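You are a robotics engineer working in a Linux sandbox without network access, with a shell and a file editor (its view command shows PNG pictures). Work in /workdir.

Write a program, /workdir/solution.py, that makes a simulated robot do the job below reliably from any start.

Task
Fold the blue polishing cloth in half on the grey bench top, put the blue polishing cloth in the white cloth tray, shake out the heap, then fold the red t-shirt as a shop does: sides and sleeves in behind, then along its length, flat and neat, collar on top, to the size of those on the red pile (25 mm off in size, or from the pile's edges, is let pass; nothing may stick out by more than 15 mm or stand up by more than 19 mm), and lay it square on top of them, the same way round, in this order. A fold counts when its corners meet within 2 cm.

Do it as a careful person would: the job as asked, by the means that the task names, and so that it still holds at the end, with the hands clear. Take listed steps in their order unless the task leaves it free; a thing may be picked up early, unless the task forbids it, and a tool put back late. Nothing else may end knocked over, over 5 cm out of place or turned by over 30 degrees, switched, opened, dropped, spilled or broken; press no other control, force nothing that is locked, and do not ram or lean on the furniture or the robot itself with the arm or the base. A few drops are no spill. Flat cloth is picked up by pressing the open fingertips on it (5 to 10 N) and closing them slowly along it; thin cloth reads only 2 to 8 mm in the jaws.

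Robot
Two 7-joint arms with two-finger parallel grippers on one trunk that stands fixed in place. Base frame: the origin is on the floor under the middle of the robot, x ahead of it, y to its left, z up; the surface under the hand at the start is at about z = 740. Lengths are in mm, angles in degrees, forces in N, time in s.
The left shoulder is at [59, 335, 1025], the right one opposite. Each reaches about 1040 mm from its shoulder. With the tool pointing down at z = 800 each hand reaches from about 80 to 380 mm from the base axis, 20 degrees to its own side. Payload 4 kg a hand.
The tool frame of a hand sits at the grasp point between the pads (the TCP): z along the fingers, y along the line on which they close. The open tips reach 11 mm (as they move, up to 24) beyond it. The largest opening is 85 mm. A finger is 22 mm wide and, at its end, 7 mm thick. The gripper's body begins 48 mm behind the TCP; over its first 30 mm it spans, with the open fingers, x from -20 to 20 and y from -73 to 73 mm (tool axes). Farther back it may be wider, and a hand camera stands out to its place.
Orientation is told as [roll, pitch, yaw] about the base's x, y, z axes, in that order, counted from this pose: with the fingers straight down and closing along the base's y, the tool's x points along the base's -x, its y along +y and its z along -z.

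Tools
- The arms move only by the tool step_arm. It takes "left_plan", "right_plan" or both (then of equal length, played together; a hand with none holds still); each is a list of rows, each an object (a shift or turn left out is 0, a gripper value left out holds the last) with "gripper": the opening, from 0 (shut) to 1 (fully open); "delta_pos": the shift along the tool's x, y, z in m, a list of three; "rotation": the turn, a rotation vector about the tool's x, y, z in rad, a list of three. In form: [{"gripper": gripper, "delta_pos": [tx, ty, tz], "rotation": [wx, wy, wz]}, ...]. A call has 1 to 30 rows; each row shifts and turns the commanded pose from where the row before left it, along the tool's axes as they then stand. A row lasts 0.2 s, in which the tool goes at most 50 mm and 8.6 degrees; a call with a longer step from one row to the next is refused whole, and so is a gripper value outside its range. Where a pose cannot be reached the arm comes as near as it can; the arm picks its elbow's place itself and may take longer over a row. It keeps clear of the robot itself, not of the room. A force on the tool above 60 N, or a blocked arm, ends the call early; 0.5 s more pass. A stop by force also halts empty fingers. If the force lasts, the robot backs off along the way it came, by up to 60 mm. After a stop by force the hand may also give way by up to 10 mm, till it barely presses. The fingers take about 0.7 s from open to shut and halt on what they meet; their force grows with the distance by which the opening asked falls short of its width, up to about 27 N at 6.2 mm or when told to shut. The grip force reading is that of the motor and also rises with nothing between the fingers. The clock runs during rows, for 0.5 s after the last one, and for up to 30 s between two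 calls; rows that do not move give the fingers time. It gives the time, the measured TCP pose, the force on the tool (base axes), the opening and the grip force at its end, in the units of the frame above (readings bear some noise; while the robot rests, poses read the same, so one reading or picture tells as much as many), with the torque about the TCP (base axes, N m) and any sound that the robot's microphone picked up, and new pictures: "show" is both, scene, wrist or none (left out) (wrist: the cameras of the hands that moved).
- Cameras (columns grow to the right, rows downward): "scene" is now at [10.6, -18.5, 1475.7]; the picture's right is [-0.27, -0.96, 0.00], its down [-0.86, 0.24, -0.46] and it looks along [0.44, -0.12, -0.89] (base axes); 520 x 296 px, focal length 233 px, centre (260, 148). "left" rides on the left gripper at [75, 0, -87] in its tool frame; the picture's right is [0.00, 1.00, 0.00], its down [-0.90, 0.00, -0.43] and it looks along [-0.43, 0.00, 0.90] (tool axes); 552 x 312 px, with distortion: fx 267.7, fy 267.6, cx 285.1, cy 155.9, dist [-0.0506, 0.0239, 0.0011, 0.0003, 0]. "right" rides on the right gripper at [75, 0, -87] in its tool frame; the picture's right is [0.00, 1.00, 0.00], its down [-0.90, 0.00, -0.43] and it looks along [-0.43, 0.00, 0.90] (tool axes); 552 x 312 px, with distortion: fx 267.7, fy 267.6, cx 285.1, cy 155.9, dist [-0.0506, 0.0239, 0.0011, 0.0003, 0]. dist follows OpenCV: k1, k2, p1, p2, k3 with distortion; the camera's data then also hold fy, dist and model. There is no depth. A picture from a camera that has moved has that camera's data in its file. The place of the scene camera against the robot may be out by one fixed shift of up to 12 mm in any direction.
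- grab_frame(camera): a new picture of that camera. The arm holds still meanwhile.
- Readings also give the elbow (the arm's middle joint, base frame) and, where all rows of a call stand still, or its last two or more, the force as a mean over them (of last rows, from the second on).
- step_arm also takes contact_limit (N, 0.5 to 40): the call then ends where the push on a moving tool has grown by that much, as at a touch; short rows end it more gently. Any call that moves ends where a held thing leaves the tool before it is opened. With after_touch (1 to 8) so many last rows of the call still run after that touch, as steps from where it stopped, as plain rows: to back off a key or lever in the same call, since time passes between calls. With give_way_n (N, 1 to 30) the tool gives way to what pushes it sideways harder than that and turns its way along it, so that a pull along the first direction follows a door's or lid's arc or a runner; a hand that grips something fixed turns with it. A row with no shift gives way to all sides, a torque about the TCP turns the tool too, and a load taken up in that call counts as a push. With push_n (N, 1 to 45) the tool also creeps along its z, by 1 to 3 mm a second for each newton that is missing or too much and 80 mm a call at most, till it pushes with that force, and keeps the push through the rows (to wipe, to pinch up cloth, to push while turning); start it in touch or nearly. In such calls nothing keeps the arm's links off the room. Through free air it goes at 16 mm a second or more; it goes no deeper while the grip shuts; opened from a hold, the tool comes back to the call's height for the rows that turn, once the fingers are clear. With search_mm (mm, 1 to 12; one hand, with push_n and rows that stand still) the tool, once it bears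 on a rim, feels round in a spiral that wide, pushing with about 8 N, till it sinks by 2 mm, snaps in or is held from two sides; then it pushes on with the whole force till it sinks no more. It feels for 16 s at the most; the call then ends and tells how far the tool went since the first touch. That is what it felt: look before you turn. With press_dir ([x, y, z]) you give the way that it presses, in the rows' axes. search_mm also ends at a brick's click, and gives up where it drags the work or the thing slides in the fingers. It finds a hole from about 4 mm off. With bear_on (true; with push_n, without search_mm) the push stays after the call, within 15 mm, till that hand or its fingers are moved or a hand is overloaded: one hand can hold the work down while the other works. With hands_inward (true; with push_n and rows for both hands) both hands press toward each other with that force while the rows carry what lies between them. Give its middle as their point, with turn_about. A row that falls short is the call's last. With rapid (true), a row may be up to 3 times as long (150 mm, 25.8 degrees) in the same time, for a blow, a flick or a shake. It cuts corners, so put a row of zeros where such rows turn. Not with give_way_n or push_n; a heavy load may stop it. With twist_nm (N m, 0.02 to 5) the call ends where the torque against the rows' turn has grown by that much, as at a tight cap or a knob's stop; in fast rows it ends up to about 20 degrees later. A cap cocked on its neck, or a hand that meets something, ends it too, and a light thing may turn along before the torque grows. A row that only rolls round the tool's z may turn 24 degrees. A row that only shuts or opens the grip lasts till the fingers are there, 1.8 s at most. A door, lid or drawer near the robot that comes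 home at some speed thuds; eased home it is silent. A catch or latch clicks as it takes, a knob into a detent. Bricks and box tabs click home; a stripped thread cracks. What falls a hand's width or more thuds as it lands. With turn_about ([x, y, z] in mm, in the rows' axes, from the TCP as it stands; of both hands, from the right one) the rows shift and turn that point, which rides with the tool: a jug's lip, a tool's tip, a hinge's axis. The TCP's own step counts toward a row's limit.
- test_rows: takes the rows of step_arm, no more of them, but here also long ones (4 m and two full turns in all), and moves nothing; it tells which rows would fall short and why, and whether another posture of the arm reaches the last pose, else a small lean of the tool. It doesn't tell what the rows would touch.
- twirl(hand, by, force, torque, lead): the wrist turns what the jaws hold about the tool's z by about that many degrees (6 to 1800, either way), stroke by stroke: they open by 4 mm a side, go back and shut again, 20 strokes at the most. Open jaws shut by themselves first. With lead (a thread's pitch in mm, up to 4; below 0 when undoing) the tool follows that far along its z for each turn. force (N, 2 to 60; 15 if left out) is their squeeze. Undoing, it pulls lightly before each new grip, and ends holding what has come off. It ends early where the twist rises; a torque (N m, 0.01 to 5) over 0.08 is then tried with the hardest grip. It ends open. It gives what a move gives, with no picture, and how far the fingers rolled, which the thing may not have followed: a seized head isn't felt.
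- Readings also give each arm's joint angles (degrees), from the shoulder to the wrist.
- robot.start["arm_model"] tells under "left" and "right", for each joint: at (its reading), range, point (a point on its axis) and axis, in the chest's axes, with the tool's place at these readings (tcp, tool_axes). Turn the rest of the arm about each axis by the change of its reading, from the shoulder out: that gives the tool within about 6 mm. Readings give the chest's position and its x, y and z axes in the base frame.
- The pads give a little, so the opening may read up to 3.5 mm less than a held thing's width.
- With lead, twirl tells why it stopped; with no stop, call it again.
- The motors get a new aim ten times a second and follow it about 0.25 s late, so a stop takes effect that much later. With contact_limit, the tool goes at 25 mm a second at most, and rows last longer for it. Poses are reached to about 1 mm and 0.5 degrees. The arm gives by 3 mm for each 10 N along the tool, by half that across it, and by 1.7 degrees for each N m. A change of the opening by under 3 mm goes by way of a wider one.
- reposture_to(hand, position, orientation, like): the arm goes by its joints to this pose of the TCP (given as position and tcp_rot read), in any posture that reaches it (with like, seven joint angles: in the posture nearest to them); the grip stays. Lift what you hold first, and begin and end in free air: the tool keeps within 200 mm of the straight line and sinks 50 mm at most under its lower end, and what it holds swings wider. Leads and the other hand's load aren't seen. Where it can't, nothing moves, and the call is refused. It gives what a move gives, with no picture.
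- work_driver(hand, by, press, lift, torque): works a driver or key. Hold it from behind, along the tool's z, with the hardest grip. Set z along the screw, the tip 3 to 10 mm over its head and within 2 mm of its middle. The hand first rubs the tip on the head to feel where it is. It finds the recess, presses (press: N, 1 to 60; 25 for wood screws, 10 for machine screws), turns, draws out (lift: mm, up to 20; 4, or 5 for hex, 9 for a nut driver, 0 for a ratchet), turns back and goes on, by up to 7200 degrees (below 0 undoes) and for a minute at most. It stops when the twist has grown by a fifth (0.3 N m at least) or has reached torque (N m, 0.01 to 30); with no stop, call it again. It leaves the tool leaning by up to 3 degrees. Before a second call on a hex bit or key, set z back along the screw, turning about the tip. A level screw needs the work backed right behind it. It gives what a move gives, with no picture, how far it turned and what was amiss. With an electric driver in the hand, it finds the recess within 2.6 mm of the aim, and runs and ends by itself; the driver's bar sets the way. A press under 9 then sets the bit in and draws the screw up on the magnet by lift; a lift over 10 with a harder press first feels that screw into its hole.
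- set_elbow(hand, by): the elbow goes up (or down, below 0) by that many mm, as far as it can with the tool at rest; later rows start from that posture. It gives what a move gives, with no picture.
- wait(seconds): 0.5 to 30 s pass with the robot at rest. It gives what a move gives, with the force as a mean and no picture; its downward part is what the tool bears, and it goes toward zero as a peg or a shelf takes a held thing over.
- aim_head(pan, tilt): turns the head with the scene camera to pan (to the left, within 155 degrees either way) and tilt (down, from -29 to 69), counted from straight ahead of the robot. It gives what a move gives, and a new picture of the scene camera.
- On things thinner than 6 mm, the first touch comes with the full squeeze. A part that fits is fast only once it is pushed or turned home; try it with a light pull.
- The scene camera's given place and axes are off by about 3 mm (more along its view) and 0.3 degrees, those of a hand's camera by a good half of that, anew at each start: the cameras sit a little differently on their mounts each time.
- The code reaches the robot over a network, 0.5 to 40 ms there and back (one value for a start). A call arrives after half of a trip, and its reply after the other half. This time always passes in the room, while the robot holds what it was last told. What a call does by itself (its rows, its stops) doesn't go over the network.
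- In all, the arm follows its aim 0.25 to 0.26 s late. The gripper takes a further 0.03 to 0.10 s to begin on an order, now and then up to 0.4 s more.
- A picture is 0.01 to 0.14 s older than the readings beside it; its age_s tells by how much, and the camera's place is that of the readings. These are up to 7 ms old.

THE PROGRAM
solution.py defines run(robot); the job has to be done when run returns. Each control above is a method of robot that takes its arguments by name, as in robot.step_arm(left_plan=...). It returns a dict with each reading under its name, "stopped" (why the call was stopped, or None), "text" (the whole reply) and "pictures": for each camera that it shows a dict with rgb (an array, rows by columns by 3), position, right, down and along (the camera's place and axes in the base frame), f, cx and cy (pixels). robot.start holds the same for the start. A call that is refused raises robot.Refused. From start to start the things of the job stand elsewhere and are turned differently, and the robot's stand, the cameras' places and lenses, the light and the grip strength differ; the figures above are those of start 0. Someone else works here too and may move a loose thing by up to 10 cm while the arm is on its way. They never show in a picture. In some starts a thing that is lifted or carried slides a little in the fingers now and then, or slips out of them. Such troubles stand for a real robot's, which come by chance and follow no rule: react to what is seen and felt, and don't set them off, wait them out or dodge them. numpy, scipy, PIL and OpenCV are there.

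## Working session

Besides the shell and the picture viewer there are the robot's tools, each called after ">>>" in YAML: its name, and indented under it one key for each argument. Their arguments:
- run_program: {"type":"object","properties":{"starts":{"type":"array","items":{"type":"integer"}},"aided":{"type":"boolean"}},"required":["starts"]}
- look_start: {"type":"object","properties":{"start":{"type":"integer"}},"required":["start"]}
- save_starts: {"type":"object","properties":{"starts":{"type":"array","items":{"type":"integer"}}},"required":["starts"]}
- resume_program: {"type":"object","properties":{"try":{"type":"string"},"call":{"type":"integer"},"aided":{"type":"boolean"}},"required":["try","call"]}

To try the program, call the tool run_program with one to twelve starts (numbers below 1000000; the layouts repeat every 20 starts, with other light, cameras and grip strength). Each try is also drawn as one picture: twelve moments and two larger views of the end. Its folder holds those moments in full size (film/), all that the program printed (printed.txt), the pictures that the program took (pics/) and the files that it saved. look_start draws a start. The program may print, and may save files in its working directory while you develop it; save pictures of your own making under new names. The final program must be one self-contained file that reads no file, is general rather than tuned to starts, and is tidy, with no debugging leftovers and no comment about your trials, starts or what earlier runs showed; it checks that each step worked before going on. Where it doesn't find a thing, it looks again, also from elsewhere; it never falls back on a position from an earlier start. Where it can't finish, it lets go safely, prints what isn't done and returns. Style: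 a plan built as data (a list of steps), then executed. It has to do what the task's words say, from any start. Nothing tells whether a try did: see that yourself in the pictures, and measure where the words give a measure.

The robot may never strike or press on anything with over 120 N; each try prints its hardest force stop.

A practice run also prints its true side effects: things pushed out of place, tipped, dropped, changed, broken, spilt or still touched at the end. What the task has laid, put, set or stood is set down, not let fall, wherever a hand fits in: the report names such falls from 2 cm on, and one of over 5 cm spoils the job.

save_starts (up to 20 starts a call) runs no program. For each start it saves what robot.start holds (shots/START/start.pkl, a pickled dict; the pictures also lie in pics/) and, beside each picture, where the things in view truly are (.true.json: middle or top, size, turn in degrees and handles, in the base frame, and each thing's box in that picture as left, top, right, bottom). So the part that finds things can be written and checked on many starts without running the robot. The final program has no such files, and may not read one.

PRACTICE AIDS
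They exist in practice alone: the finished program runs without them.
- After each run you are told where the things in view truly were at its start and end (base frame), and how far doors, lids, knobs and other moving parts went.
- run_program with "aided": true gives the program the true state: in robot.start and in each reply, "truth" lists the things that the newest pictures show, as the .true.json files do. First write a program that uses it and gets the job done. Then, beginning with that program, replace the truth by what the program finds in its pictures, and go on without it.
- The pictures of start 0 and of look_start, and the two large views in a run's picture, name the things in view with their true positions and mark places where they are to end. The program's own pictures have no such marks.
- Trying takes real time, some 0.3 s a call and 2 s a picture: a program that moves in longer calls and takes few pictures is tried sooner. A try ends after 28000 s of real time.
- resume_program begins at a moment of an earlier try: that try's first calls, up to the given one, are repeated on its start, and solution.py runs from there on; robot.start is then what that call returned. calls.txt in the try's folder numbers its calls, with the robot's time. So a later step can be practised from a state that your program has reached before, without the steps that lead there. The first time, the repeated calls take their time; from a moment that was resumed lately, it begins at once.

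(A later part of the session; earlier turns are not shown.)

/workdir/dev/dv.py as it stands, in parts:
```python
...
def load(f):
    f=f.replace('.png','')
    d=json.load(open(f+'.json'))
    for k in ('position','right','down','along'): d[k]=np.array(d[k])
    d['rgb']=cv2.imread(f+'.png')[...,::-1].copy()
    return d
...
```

```bash
cd /workdir && cat dev/dbg.py dev/e4.py dev/fake.py dev/vis.py dev/dv.py dev/mont.py
```

```text
# ================================================================ development aids
import os, re, time, pickle, traceback
np.set_printoptions(precision=1, suppress=True, linewidth=200)
_T0 = time.time()
TRUTH = {}
_N = [0]
def log(*a):
    with open("log.txt", "a") as f: print(*a, file=f)
def start_no():
    m = re.search(r"start(\d+)", os.getcwd())
    return int(m.group(1)) if m else 0
def _note(r):
    for t in r.get("truth") or []:
        key = t["name"]
        if key == "folded red t-shirt" and t["centre"][2] < 768: continue
        if "top" not in t: TRUTH[key] = t
_call = Arms.call
def _logged(self, name, **kw):
    who = [f.name for f in traceback.extract_stack()[:-1] if f.name not in ("go", "run", "<module>", "<lambda>", "_logged", "_begin")][-2:]
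    try:
        r = _call(self, name, **kw)
    except Exception as e:
        log("REFUSED", name, who, e)
        raise
    _N[0] += 1
    _note(r)
    hands = [h for h in HANDS if h + "_plan" in kw or kw.get("hand") == h]
    n = max([len(kw.get(h + "_plan", [])) for h in HANDS])
    extra = [l for l in r["text"].split("\n") if not l.startswith(("left_", "right_", "t:", "chest", "head", "pictures", "stops so far")) and "allow a turn" not in l]
    log(f"[{_N[0]} {time.time()-_T0:.0f}s t={r.get('t')}] {'/'.join(who)} {name if name != 'step_arm' else n}",
        *[f"| {h[0]} {[round(v) for v in r[h+'_position'][:2]]+r[h+'_position'][2:]} F{[round(v,1) for v in self.force(h).tolist()]} o{r[h+'_opening']} j{[round(v) for v in r[h+'_joint angles']]}".replace(", ", ",") for h in hands],
        *["\n    ! " + l.replace("hand out of reach, approached as far as the arm can", "short").replace("(1 is at the shoulder)", "") for l in extra])
    return r
Arms.call = _logged
_init = Arms.__init__
def _init2(self, robot):
    if "arm_model" not in robot.start:
        robot.start["arm_model"] = pickle.load(open("/workdir/shots/0/start.pkl", "rb"))["arm_model"]
    _note(robot.start)
    _init(self, robot)
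Arms.__init__ = _init2
_begin0 = Arms.begin
def _begin(self, *a, **k):
    c = _begin0(self, *a, **k)
    if c > 25: log("   plan cost", round(c, 1))
    return c
Arms.begin = _begin


def grip_axes(inward, roll=0.0, tilt=0.0):
    """Closing along inward; roll leans the fingers toward inward, tilt toward its left."""
    return turn(across(inward), -roll) @ aim(heading(inward) + 90, tilt)

def pinch_legs(grips):
    return [leg(**{h: tips_at(g["p"] + 110 * UP, g["R"], g["w"]) for h, g in grips.items()}),
            leg(35, **{h: tips_at(g["p"] + 12 * UP, g["R"], g["w"]) for h, g in grips.items()}),
            leg(7, **{h: tips_at(g["p"] - 1 * UP, g["R"], g["w"]) for h, g in grips.items()})]

def pinch(a, grips, then, force=7.0):
    legs = pinch_legs(grips)
    a.begin(legs + then)
    a.go(*legs[1:])
    for _ in range(5):
        lack = {h: force - a.force(h)[2] for h in grips}
        if all(abs(v) < 2 for v in lack.values()): break
        a.go(leg(**{h: a.shifted(h, -UP * np.clip(0.6 * lack[h], -4, 4)) for h in grips}))
    legs = []
    n = int(min(g["w"] for g in grips.values()) / 6)
    for s in np.linspace(1, 0, n + 1)[1:]:
        legs.append(leg(**{h: a.shifted(h, (tip_reach(g["w"]) - tip_reach(g["w"] * s)) * g["R"][:, 2] + (1 - s) * g.get("slide", 0.2 * UP), g["w"] * s) for h, g in grips.items()}))
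    a.go(*legs, legs[-1], show="wrist")

def lay_legs(P0, R0, P1, R1, way, length, z_end=4, drag=25, speed=30):
    """hang from P0, carry, and lay moving along way so that the tips end at P1"""
    top = length + 25
    legs = [leg(speed, **{h: tips_at(P0[h] + top * UP, R0[h]) for h in P0})]
    Rm = {h: blend(R0[h], R1[h], 0.7) for h in P0}
    legs.append(leg(speed, **{h: tips_at(P1[h] - (length + drag) * way + (length + 5) * UP, Rm[h]) for h in P0}))
    legs.append(leg(20, **{h: tips_at(P1[h] + z_end * UP, R1[h]) for h in P0}))
    return legs

def report(a, tag):
    a.call("grab_frame", camera="left")
    C = np.array(TRUTH["blue polishing cloth"]["own_corners"])
    log("RESULT", tag, C[0] - C[3], C[1] - C[2], TRUTH["blue polishing cloth"]["corners"], TRUTH["blue polishing cloth"]["top_z"])

def run(robot):
    a = Arms(robot)
    v = start_no()
    w1, roll, depth, slide = {0: (50, 4, 24, 1), 1: (36, 8, 18, 1), 2: (70, 4, 24, 0), 3: (50, 20, 22, 1)}[v]
    C = np.array(TRUTH["blue polishing cloth"]["own_corners"]); C[:, 2] = BENCH_Z
    ex, ey = unit(C[2] - C[1]), unit(C[0] - C[1])
    P0 = {"left": (C[0] + C[3]) / 2 - 20 * ey, "right": (C[1] + C[2]) / 2 + 20 * ey}
    R0 = {"left": grip_axes(ex, 0, 0), "right": grip_axes(ex, 0, 42)}
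    half = norm(P0["left"] - P0["right"]) / 2
    mid = vec(640, 130, BENCH_Z)
    P1 = {h: mid + SIDE[h] * half * LEFT for h in HANDS}
    R1 = {"left": grip_axes(AHEAD, 45, 0), "right": grip_axes(AHEAD, 45, 30)}
    then = lay_legs(P0, R0, P1, R1, -AHEAD, 125 - w1 / 2)
    pinch(a, {h: dict(p=P0[h], R=R0[h], w=w1) for h in HANDS}, then)
    a.go(then[0], show="both")
    a.go(*then[1:], show="wrist")
    def release(P, R):
        a.go(leg(rows=2, **{h: tips_at(P[h] + 4 * UP + 6 * AHEAD, R[h], 20) for h in HANDS}), leg(12, **{h: tips_at(P[h] + 8 * UP - 35 * AHEAD, R[h], 20) for h in HANDS}), leg(**{h: tips_at(P[h] + 120 * UP - 50 * AHEAD, R[h], 20) for h in HANDS}))
    release(P1, R1)
    a.begin([leg(left=(vec(630, 130, 930), aim(0, 25) @ a.half["left"], 85), right=(vec(550, -250, 1050), a.pose["right"][1], 85))])
    report(a, "bench")
    Q = np.array(TRUTH["blue polishing cloth"]["corners"]); Q = Q[np.argsort(Q[:, 0])[:2]]; Q = Q[np.argsort(-Q[:, 1])]; Q[:, 2] = BENCH_Z
    ey = unit(Q[0] - Q[1]); ex = -across(ey)
    w = depth + 14
    P0 = {"left": Q[0] - 25 * ey + depth * ex, "right": Q[1] + 25 * ey + depth * ex}
    R0 = {h: grip_axes(ex, roll, 0) for h in HANDS}
    half = norm(P0["left"] - P0["right"]) / 2
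    t = TRUTH["white cloth tray"]; d = toward(t["yaw"] + 90)
    P1 = {h: at(t["centre"], 745) - 35 * d + SIDE[h] * half * across(d) for h in HANDS}
    R1 = {h: grip_axes(d, 10, 0) for h in HANDS}
    R1["right"] = grip_axes(d, 10, 15)
    then = lay_legs(P0, R0, P1, R1, -d, 125 - depth, drag=0)
    then[1:1] = [leg(**{h: (then[1]["poses"][h][0] + 25 * UP,) + then[1]["poses"][h][1:] for h in HANDS})]
    pinch(a, {h: dict(p=P0[h] - w / 2 * ex, R=R0[h], w=w, slide=ex * w / 2 * slide + 0.2 * UP) for h in HANDS}, then)
    a.go(then[0], show="both")
    a.go(*then[1:], show="wrist")
    a.go(leg(rows=2, **{h: tips_at(P1[h] + 6 * UP - 12 * d, R1[h], 24) for h in HANDS}), leg(12, **{h: tips_at(P1[h] + 12 * UP - 25 * d, R1[h], 24) for h in HANDS}), leg(**{h: tips_at(P1[h] + 120 * UP - 25 * d, R1[h], 24) for h in HANDS}))
    a.begin([leg(left=(at(t["centre"], 930) + 40 * AHEAD, aim(0, 0) @ a.half["left"], 85), right=(vec(550, -250, 1050), a.pose["right"][1], 85))])
    report(a, "tray")
"""Kinematic stand-in for the robot, for dry runs."""
import pickle, json, numpy as np
from scipy.spatial.transform import Rotation as Rot
class Fake:
    class Refused(Exception): pass
    def __init__(self, S, n=0):
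        self.S=S
        self.start=pickle.load(open(f'/workdir/shots/{n}/start.pkl','rb'))
        self.start['truth']=json.load(open(f'/workdir/shots/{n}/pics/000_scene.true.json'))['things']
        self.c={h:S.Chain(self.start,h) for h in S.HANDS}
        self.q={h:self.c[h].q0.copy() for h in S.HANDS}
        self.cmd={h:self.c[h].forward(self.q[h])[:2] for h in S.HANDS}
        self.o={h:85.0 for h in S.HANDS}; self.t=0; self.pics=self.start['pictures']
    def reply(self,text=''):
        r=dict(self.start); r['text']=text or 't:'; r['t']=round(self.t,1); r['pictures']=self.pics
        for h in self.S.HANDS:
            p,R,_,_=self.c[h].forward(self.q[h])
            r[h+'_position']=p.round(1).tolist(); r[h+'_tcp_rot']=Rot.from_matrix(R@self.S.FINGERS_DOWN).as_euler('xyz',degrees=True).tolist()
            r[h+'_joint angles']=np.degrees(self.q[h]).tolist(); r[h+'_opening']=round(max(3.0,self.o[h]),1)
            d=self.S.tips_at(self.S.at(p),R,self.o[h])[0][2]-p[2]
            r[h+'_wrist_force']=[0,0,max(0,d*1.4)]
        return r
    def step_arm(self,left_plan=None,right_plan=None,rapid=False,**k):
        text=[]; plans={h:p for h,p in (('left',left_plan),('right',right_plan)) if p}
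        n=max(map(len,plans.values())); worst={h:0 for h in plans}; gap=1e9
        for i in range(n):
            for h,plan in plans.items():
                row=plan[i]; p,R=self.cmd[h]
                assert np.linalg.norm(row['delta_pos'])<=0.05*(3 if rapid else 1) and np.degrees(np.linalg.norm(row['rotation']))<=8.6*(3 if rapid else 1)
                self.cmd[h]=(p+R@np.array(row['delta_pos'])*1000,R@Rot.from_rotvec(row['rotation']).as_matrix())
                self.q[h],m=self.c[h].follow(self.q[h],*self.cmd[h],10); worst[h]=max(worst[h],m); self.o[h]=row['gripper']*85
            a,b=(self.c[h].spheres(self.q[h]) for h in self.S.HANDS); Rr=self.S.Chain.RADII
            gap=min(gap,(np.linalg.norm(a[:,None]-b,axis=-1)-Rr[:,None]-Rr).min())
        text=[f'MISS {h} {m:.0f}' for h,m in worst.items() if m>3]+([f'GAP {gap:.0f}'] if gap<25 else [])
        self.t+=n*.2+.5
        return self.reply('\n'.join(text))
    def reposture_to(self,hand,position,orientation,like):
        self.t+=np.abs(np.degrees(self.q[hand])-like).max()/20
        self.q[hand]=np.radians(like); self.cmd[hand]=self.c[hand].forward(self.q[hand])[:2]
        return self.reply()
    def aim_head(self,**k): return self.reply()
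    def grab_frame(self,**k): return self.reply()
    def wait(self,seconds): self.t+=seconds; return self.reply()
if __name__=='__main__':
    import sys,os,importlib.util
    n=int(sys.argv[1]); d=f'/tmp/fake_start{n}'; os.makedirs(d,exist_ok=True); os.chdir(d)
    if os.path.exists('log.txt'): os.remove('log.txt')
    sp=importlib.util.spec_from_file_location('S','/workdir/solution.py'); S=importlib.util.module_from_spec(sp); sp.loader.exec_module(S)
    S.run(Fake(S,n%20))

def project(pic, P):
    d = np.asarray(P, float) - pic["position"]
    z = d @ pic["along"]
    ok = z > 20
    z = np.where(ok, z, 1.0)
    x, y = d @ pic["right"] / z, d @ pic["down"] / z
    if pic.get("dist") is not None:
        k1, k2, p1, p2, k3 = pic["dist"]
        r2 = np.minimum(x * x + y * y, 4.0)
        k = 1 + r2 * (k1 + r2 * (k2 + r2 * k3))
        x, y = x * k + 2 * p1 * x * y + p2 * (r2 + 2 * x * x), y * k + p1 * (r2 + 2 * y * y) + 2 * p2 * x * y
    uv = np.stack([pic["f"] * x + pic["cx"], pic.get("fy", pic["f"]) * y + pic["cy"]], -1)
    return np.where(ok[..., None], uv, -1e4)

def rays(pic, uv):
    K = np.array([[pic["f"], 0, pic["cx"]], [0, pic.get("fy", pic["f"]), pic["cy"]], [0, 0, 1]])
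    dist = np.zeros(5) if pic.get("dist") is None else np.asarray(pic["dist"], float)
    xy = cv2.undistortPoints(np.asarray(uv, float).reshape(-1, 1, 2), K, dist).reshape(-1, 2)
    d = xy[:, :1] * pic["right"] + xy[:, 1:] * pic["down"] + pic["along"]
    return d / np.linalg.norm(d, axis=1, keepdims=True)

def on_plane(pic, uv, z):
    d = rays(pic, uv)
    return pic["position"] + d * ((z - pic["position"][2]) / d[:, 2:])

def ortho(pic, z, box=(150, 1050, -900, 550), mm=2.0, img=None):
    X, Y = np.meshgrid(np.arange(box[1], box[0], -mm), np.arange(box[3], box[2], -mm), indexing="ij")
    uv = project(pic, np.stack([X, Y, np.full_like(X, z)], -1)).astype(np.float32)
    return cv2.remap(pic["rgb"] if img is None else img, uv[..., 0], uv[..., 1], cv2.INTER_LINEAR)
import json, glob, sys
exec(open('/workdir/dev/lib.py').read()); exec(open('/workdir/dev/vis.py').read())
from mont import mont
def load(f):
    f=f.replace('.png','')
    d=json.load(open(f+'.json'))
    for k in ('position','right','down','along'): d[k]=np.array(d[k])
    d['rgb']=cv2.imread(f+'.png')[...,::-1].copy()
    return d
def show(ims,cols=2,scale=1): mont([i[...,::-1] if not isinstance(i,str) else i for i in ims],'/workdir/pics/m.png',cols,scale)
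import sys, cv2, numpy as np, os
def mont(files, out, cols=2, scale=1.0):
    ims=[]
    for f in files:
        im=cv2.imread(f) if isinstance(f,str) else f
        im=cv2.resize(im,None,fx=scale,fy=scale,interpolation=cv2.INTER_CUBIC if scale>1 else cv2.INTER_AREA)
        if isinstance(f,str): cv2.putText(im,os.path.basename(f)[:-4],(3,12),0,0.45,(0,255,255),1)
        ims.append(im)
    H=max(i.shape[0] for i in ims); W=max(i.shape[1] for i in ims)
    rows=(len(ims)+cols-1)//cols
    o=np.zeros((rows*H,cols*W,3),np.uint8)
    for k,i in enumerate(ims): o[k//cols*H:k//cols*H+i.shape[0],k%cols*W:k%cols*W+i.shape[1]]=i
    cv2.imwrite(out,o)
if __name__=="__main__":
    mont(sys.argv[3:],'/workdir/pics/m.png',int(sys.argv[1]),float(sys.argv[2]))
```

View /workdir/start0/pics/000_scene.png

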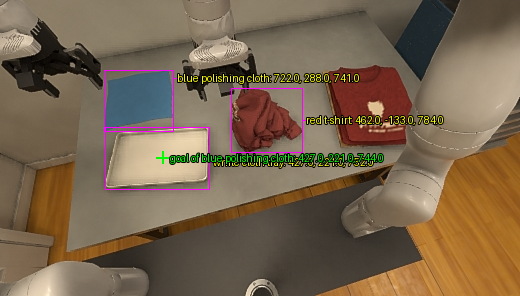

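```bash
cd /workdir && ls runs/004_start0 runs/004_start0/film && cat shots/0/pics/000_scene.true.json | head -c 2500; cat dev/e3.py
```

```text
runs/004_start0:
calls.txt
film
film.png
pics
printed.txt
solution.py

runs/004_start0/film:
00_0s.png
01_16s.png
02_18s.png
03_30s.png
04_34s.png
05_46s.png
06_60s.png
07_63s.png
08_75s.png
09_83s.png
10_94s.png
11_95s.png
{"time_s": 0.0, "things": [{"name": "blue polishing cloth", "centre": [722.0, 288.0, 741.0], "corners": [[589.0, 169.0, 741.0], [842.0, 162.0, 741.0], [846.0, 412.0, 741.0], [594.0, 419.0, 742.0]], "top_z": 743.0, "own_corners": [[594.0, 419.0, 742.0], [589.0, 169.0, 741.0], [842.0, 162.0, 741.0], [846.0, 412.0, 741.0]], "lies_open": 1.0, "box": [104, 70, 173, 131]}, {"name": "grey bench top", "top": [598.0, -165.0, 740.0], "size": [1330.0, 780.0], "yaw": -90.0}, {"name": "white cloth tray", "top": [427.0, 221.0, 744.0], "size": [310.0, 190.0], "yaw": -101.0}, {"name": "red t-shirt", "centre": [462.0, -133.0, 784.0], "corners": [[396.0, -278.0, 747.0], [570.0, -204.0, 750.0], [525.0, -57.0, 801.0], [372.0, -62.0, 743.0]], "top_z": 884.0, "own_corners": [[368.0, -140.0, 743.0], [472.0, -114.0, 742.0], [381.0, -258.0, 752.0], [393.0, -73.0, 741.0]], "lies_open": 0.12, "neck": [571.0, -164.0, 744.0], "box": [231, 88, 302, 152]}, {"name": "white cloth tray", "centre": [427.0, 221.0, 752.0], "size": [320.0, 200.0, 25.0], "yaw": -101.0, "tilt": 0, "foot_top_z": [740.0, 765.0], "box": [105, 127, 209, 189]}]}
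TABLE = 740.0
def tip_reach(w): return 24.3 - 57.15 * (1 - np.sqrt(1 - ((w / 2 - 6) / 57.15) ** 2))
def tcp_for(p, R, w=0.0):
    """TCP such that the lowest edge of the fingertips is at p"""
    x = R[:, 0]
    low = -11 * x * np.clip(x[2] * 6, -1, 1)
    t = p - tip_reach(w) * R[:, 2] - low
    t[2] = p[2] - tip_reach(w) * R[2, 2] + 11 * abs(x[2])
    return t

def ready(a):
    legs = {}
    for h in HANDS:
        legs[h] = -np.sign(a.last[h + "_joint angles"][6]) * SIDE[h]
    rows = {h + "_plan": [{"rotation": [0, 0, float(legs[h] * np.pi / 8)]}] * 8 for h in HANDS}
    a.move(**{h: (vec(520, 300 * SIDE[h], 1000),) for h in HANDS})
    a.call("step_arm", "spin", **rows)
    for h in HANDS:
        a.call("set_elbow", "", [h], hand=h, by=-60)
        log(a.last[h + "_elbow"])

def pinch(a, grips, w=40, force=7):
    a.path([{h: (tcp_for(p + 50 * UP, R, w), R, w / 85) for h, (p, R) in grips.items()}, {**{h: (tcp_for(p + 4 * UP, R, w),) for h, (p, R) in grips.items()}, "speed": 20}], "hover")
    for k in range(6):
        f = {h: a.last[h + "_wrist_force"][2] for h in grips}
        if all(v > force - 2 for v in f.values()): break
        a.move("press", **{h: (a.pos(h) - UP * np.clip((force - f[h]) * 0.3, -2, 2.5),) for h in grips})
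    base = {h: a.pos(h) for h in grips}
    a.path([{h: (base[h] - (tip_reach(v) - tip_reach(w)) * grips[h][1][:, 2], None, v / 85) for h in grips} for v in np.linspace(w, 0, 7)[1:]], "close", show="wrist")

def run(robot):
    a = Arms(robot)
    v = start_no()
    ready(a)
    a.head(15, 50)
    if v == 0:
        for w, t in [(85, 0), (60, 0), (40, 0), (20, 0), (0, 0), (40, 20), (40, 45)]:
            R = aim(0, t)
            a.path([{"left": (tcp_for(vec(700, 50, 780), R, w), R, w / 85)}, {"left": (tcp_for(vec(700, 50, 745), R, w),), "speed": 15}], f"w{w} t{t} model {tcp_for(vec(700, 50, 740), R, w)}")
            for k in range(4):
                a.move(left=(a.pos("left") - 2 * UP,))
        return
    if v == 11:
        t = a.truth["white cloth tray"]; c = vec(*t["centre"]); yaw = t["yaw"] + 90
        d = vec(np.cos(np.radians(yaw)), np.sin(np.radians(yaw)), 0)
        R = aim(yaw, 0, -90)
        p = c + 97 * d; p[2] = 749
        a.path([{"left": (tcp_for(p + 60 * UP, R), R, 0.4)}, {"left": (tcp_for(p, R),), "speed": 15}], show="wrist")
        a.move(left=(None, None, 0), rows=3)
        R2 = aim(-90, 0, -90) 
        R2 = aim(90, 0, -90)
        a.move(left=(tcp_for(vec(400, 470, 749), R2), R2), speed=25, turn=6, show="both")
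        log(a.truth["white cloth tray"])
        a.move(left=(tcp_for(p, R), R), speed=25, turn=6)
        a.path([{"left": (None, None, 0.4)}, {"left": (a.pos("left") + 80 * UP,)}], show="both")
        log(a.truth["white cloth tray"])
        return
    C = np.array(a.truth["blue polishing cloth"]["own_corners"]); C[:, 2] = TABLE  # nl nr fr fl
    ex, ey = unit(C[2] - C[1]), unit(C[0] - C[1])
    def inset(i, dx, dy): return C[i] + ex * dx * (1 if i < 2 else -1) + ey * dy * (1 if i in (1, 2) else -1)
    w = 40
    if v in (1, 2):
        w = 40 if v == 1 else 26
        S = {"left": (inset(3, 10, w / 2 + 4), aim(0, 20)), "right": (inset(2, 18, 20), aim(33, 43))}
        E = {"left": (inset(0, 10, 15), aim(0, 50)), "right": (inset(1, 12, 15), aim(20, 60))}
    if v in (3, 4):
        w = 40 if v == 3 else 26
        S = {"left": (inset(0, 10, w / 2 + 4), aim(0, 30)), "right": (inset(1, 10, w / 2 + 4), aim(10, 30))}
        E = {"left": (inset(3, 10, 15), aim(0, 15)), "right": (inset(2, 10, 15), aim(28, 43))}
    if v == 5:
        S = {"left": (inset(0, 10, 14), aim(0, 0, 90)), "right": (inset(1, 10, 14), aim(90, 12, 0))}
        E = {"left": (inset(3, 25, 14), aim(0, 15, 90)), "right": (inset(2, 25, 14), aim(35, 40, 55))}
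    if v == 6:
        S = {"left": (inset(0, 125, 10), aim(0, 0))}; E = {"left": (inset(1, 125, 25), aim(0, 0))}
    if v == 7:
        S = {"left": (inset(0, 10, 125), aim(0, 0, 90))}; E = {"left": (inset(3, 25, 125), aim(0, 15, 90))}
    if v == 8:
        S = {"left": (inset(3, 10, 125), aim(0, 15))}; E = {"left": (inset(0, 10, 125), aim(0, 50))}
    if v == 9:
        S = {"left": (inset(3, 14, 10), aim(0, 18)), "right": (inset(0, 20, 18), aim(54, 40))}
        E = {"left": (inset(2, 14, 25), aim(0, 22)), "right": (inset(1, 15, 15), aim(65, 55))}
    if v == 10:
        S = {"left": (inset(3, 15, 15), aim(-45, 28)), "right": (inset(2, 15, 15), aim(42, 44))}
        E = {"left": (inset(0, 15, 15), aim(-20, 40)), "right": (inset(1, 15, 15), aim(20, 50))}
    pinch(a, S, w)
    legs = []
    for s in np.linspace(0, 1, 15)[1:]:
        leg = {}
        for h in S:
            R = S[h][1] @ Rot.from_rotvec(Rot.from_matrix(S[h][1].T @ E[h][1]).as_rotvec() * s).as_matrix()
            u = (1 - np.cos(np.pi * s)) / 2
            p = S[h][0] + (E[h][0] - S[h][0]) * u + UP * (85 * np.sin(np.pi * s) + 10 * s)
            leg[h] = (tcp_for(p, R), R)
        legs.append(leg)
    a.path(legs, "fold", show="both")
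    log(a.truth["blue polishing cloth"])
    a.path([{**{h: (None, None, 0.4) for h in S}, "rows": 2}, {**{h: (a.pos(h) - 40 * a.rot(h)[:, 2] + 10 * UP,) for h in S}, "speed": 20}, {"left": (vec(700, 290, 920), aim(0, 25), 1), "right": (vec(520, -200, 1000), aim(20, 25))}], show="wrist")
    log(a.truth["blue polishing cloth"])
```

View /workdir/runs/004_start0/film.png

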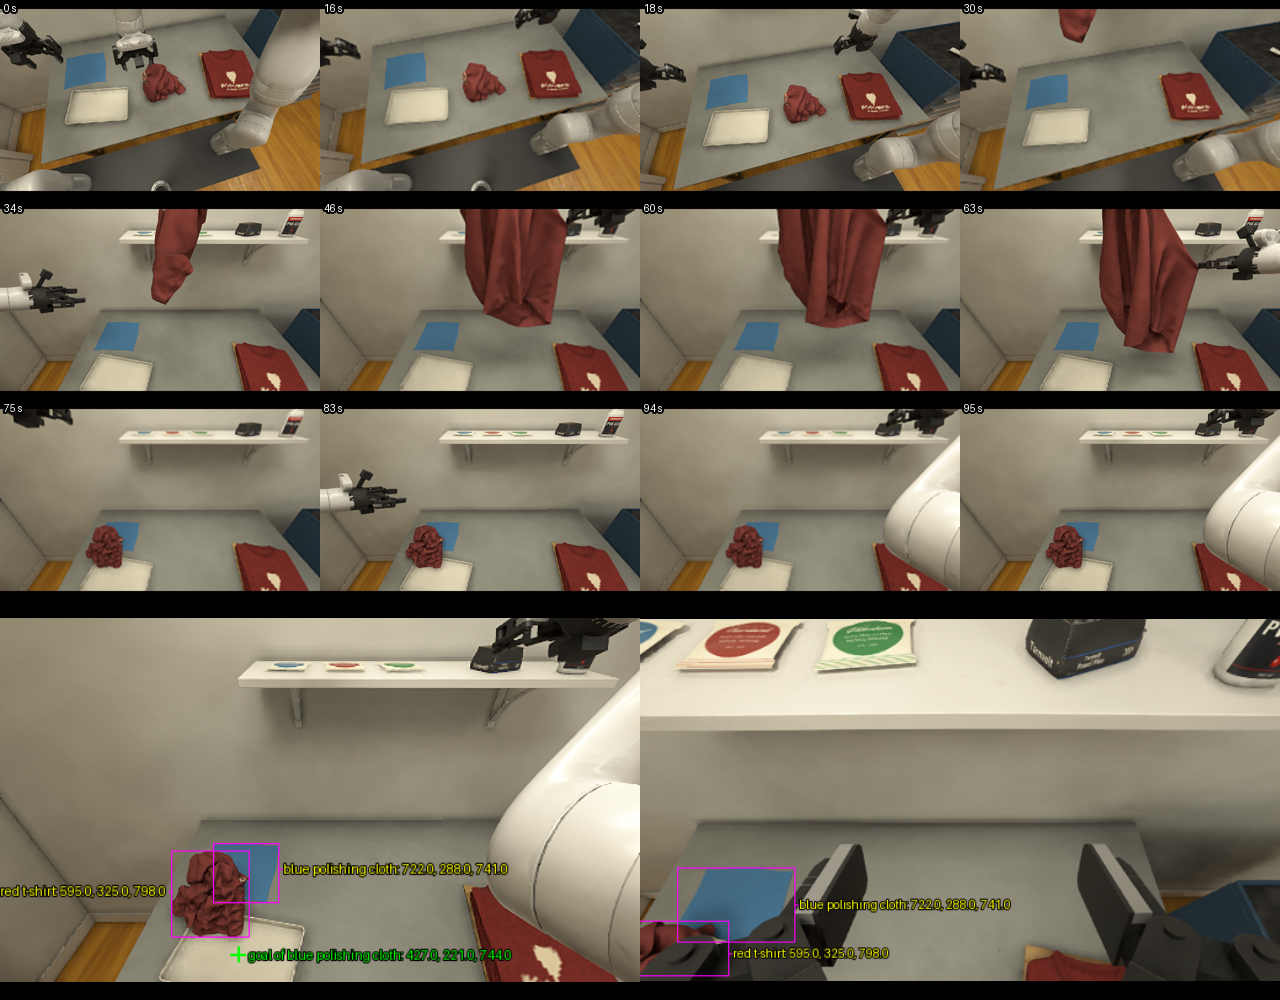

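View /workdir/runs/004_start4/film.png

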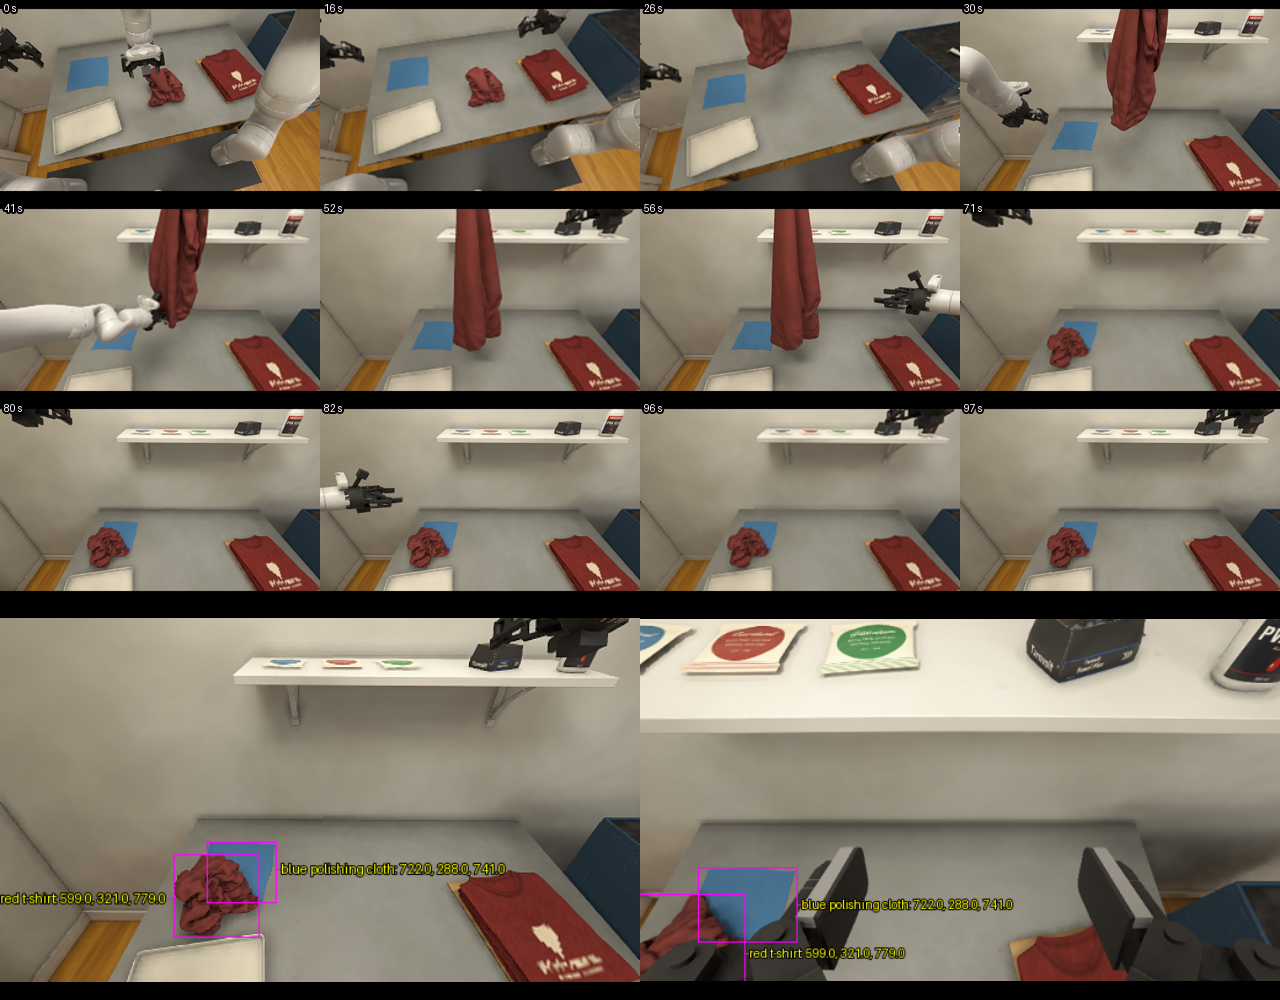

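```bash
cd /workdir && cat > dev/t3.py <<'E'
import json,glob,numpy as np,pickle
for n in range(20):
    T={}
    for f in glob.glob(f'shots/{n}/pics/*.true.json'):
        for t in json.load(open(f))['things']:
            if 'top' in t: continue
            k=t['name']+(str(int(t['centre'][2]>768)) if 'folded' in t['name'] else '')
            T[k]=t
    s=pickle.load(open(f'shots/{n}/start.pkl','rb'))
    tr=T['white cloth tray']
    o=[n,'tray',tr['centre'][:2],tr['yaw'],'heap',T['red t-shirt']['centre'][:2],T['red t-shirt']['top_z']]
    for k in T:
        if 'fold' in k or 'board' in k: o+=[k[-6:],T[k]['centre'],T[k].get('size'),T[k].get('yaw')]
    print(*o, s['head pan, tilt'])
print(s['arm_model']['left']['range'])
E
python dev/t3.py | sed 's/\.0//g'; python dev/mont.py 2 1.1 shots/3/pics/000_left.png shots/3/pics/000_right.png shots/13/pics/000_left.png shots/13/pics/000_scene.png shots/8/pics/000_left.png shots/8/pics/000_scene.png
```

```text
0 tray [427, 221] -101 heap [462, -133] 884 [-15.5, 62.6]
1 tray [368, 218] -76 heap [462, -133] 884 [-14.7, 61.5]
2 tray [421, 247] -107 heap [477, -154] 906 [-11.8, 59.1]
3 tray [418, 247] -80 heap [462, -132] 884 [-11.6, 59.7]
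4 tray [350, 286] -81 heap [462, -157] 906 [-13.2, 60.4]
5 tray [354, 212] -93 heap [462, -133] 884 [-17, 58.4]
6 tray [439, 267] -94 heap [478, -178] 884 [-13.9, 60.5]
7 tray [414, 218] -70 heap [478, -178] 884 [-15.2, 61.5]
8 tray [349, 229] -94 heap [478, -153] 906 [-14.4, 61.7]
9 tray [411, 205] -113 heap [462, -133] 884 [-13.8, 61.2]
10 tray [400, 196] -70 heap [462, -157] 906 [-16.7, 62.3]
11 tray [369, 262] -89 heap [462, -133] 884 [-14.9, 61.9]
12 tray [390, 195] -98 heap [462, -133] 884 [-11.2, 60.3]
13 tray [483, 169] -91 heap [462, -133] 884 [-13.2, 60.6]
14 tray [472, 288] -88 heap [478, -178] 884 [-12.9, 60.5]
15 tray [368, 244] -98 heap [462, -133] 884 [-14.3, 61]
16 tray [451, 261] -88 heap [462, -157] 906 [-13.9, 61.5]
17 tray [415, 282] -109 heap [462, -157] 906 [-16.7, 64.4]
18 tray [364, 271] -84 heap [477, -154] 906 [-15.8, 61]
19 tray [463, 231] -92 heap [462, -133] 884 [-16.3, 68.1]
[[-175, 175], [-126, 126], [-175, 175], [2, 145], [-175, 175], [-117, 117], [-175, 175]]
```

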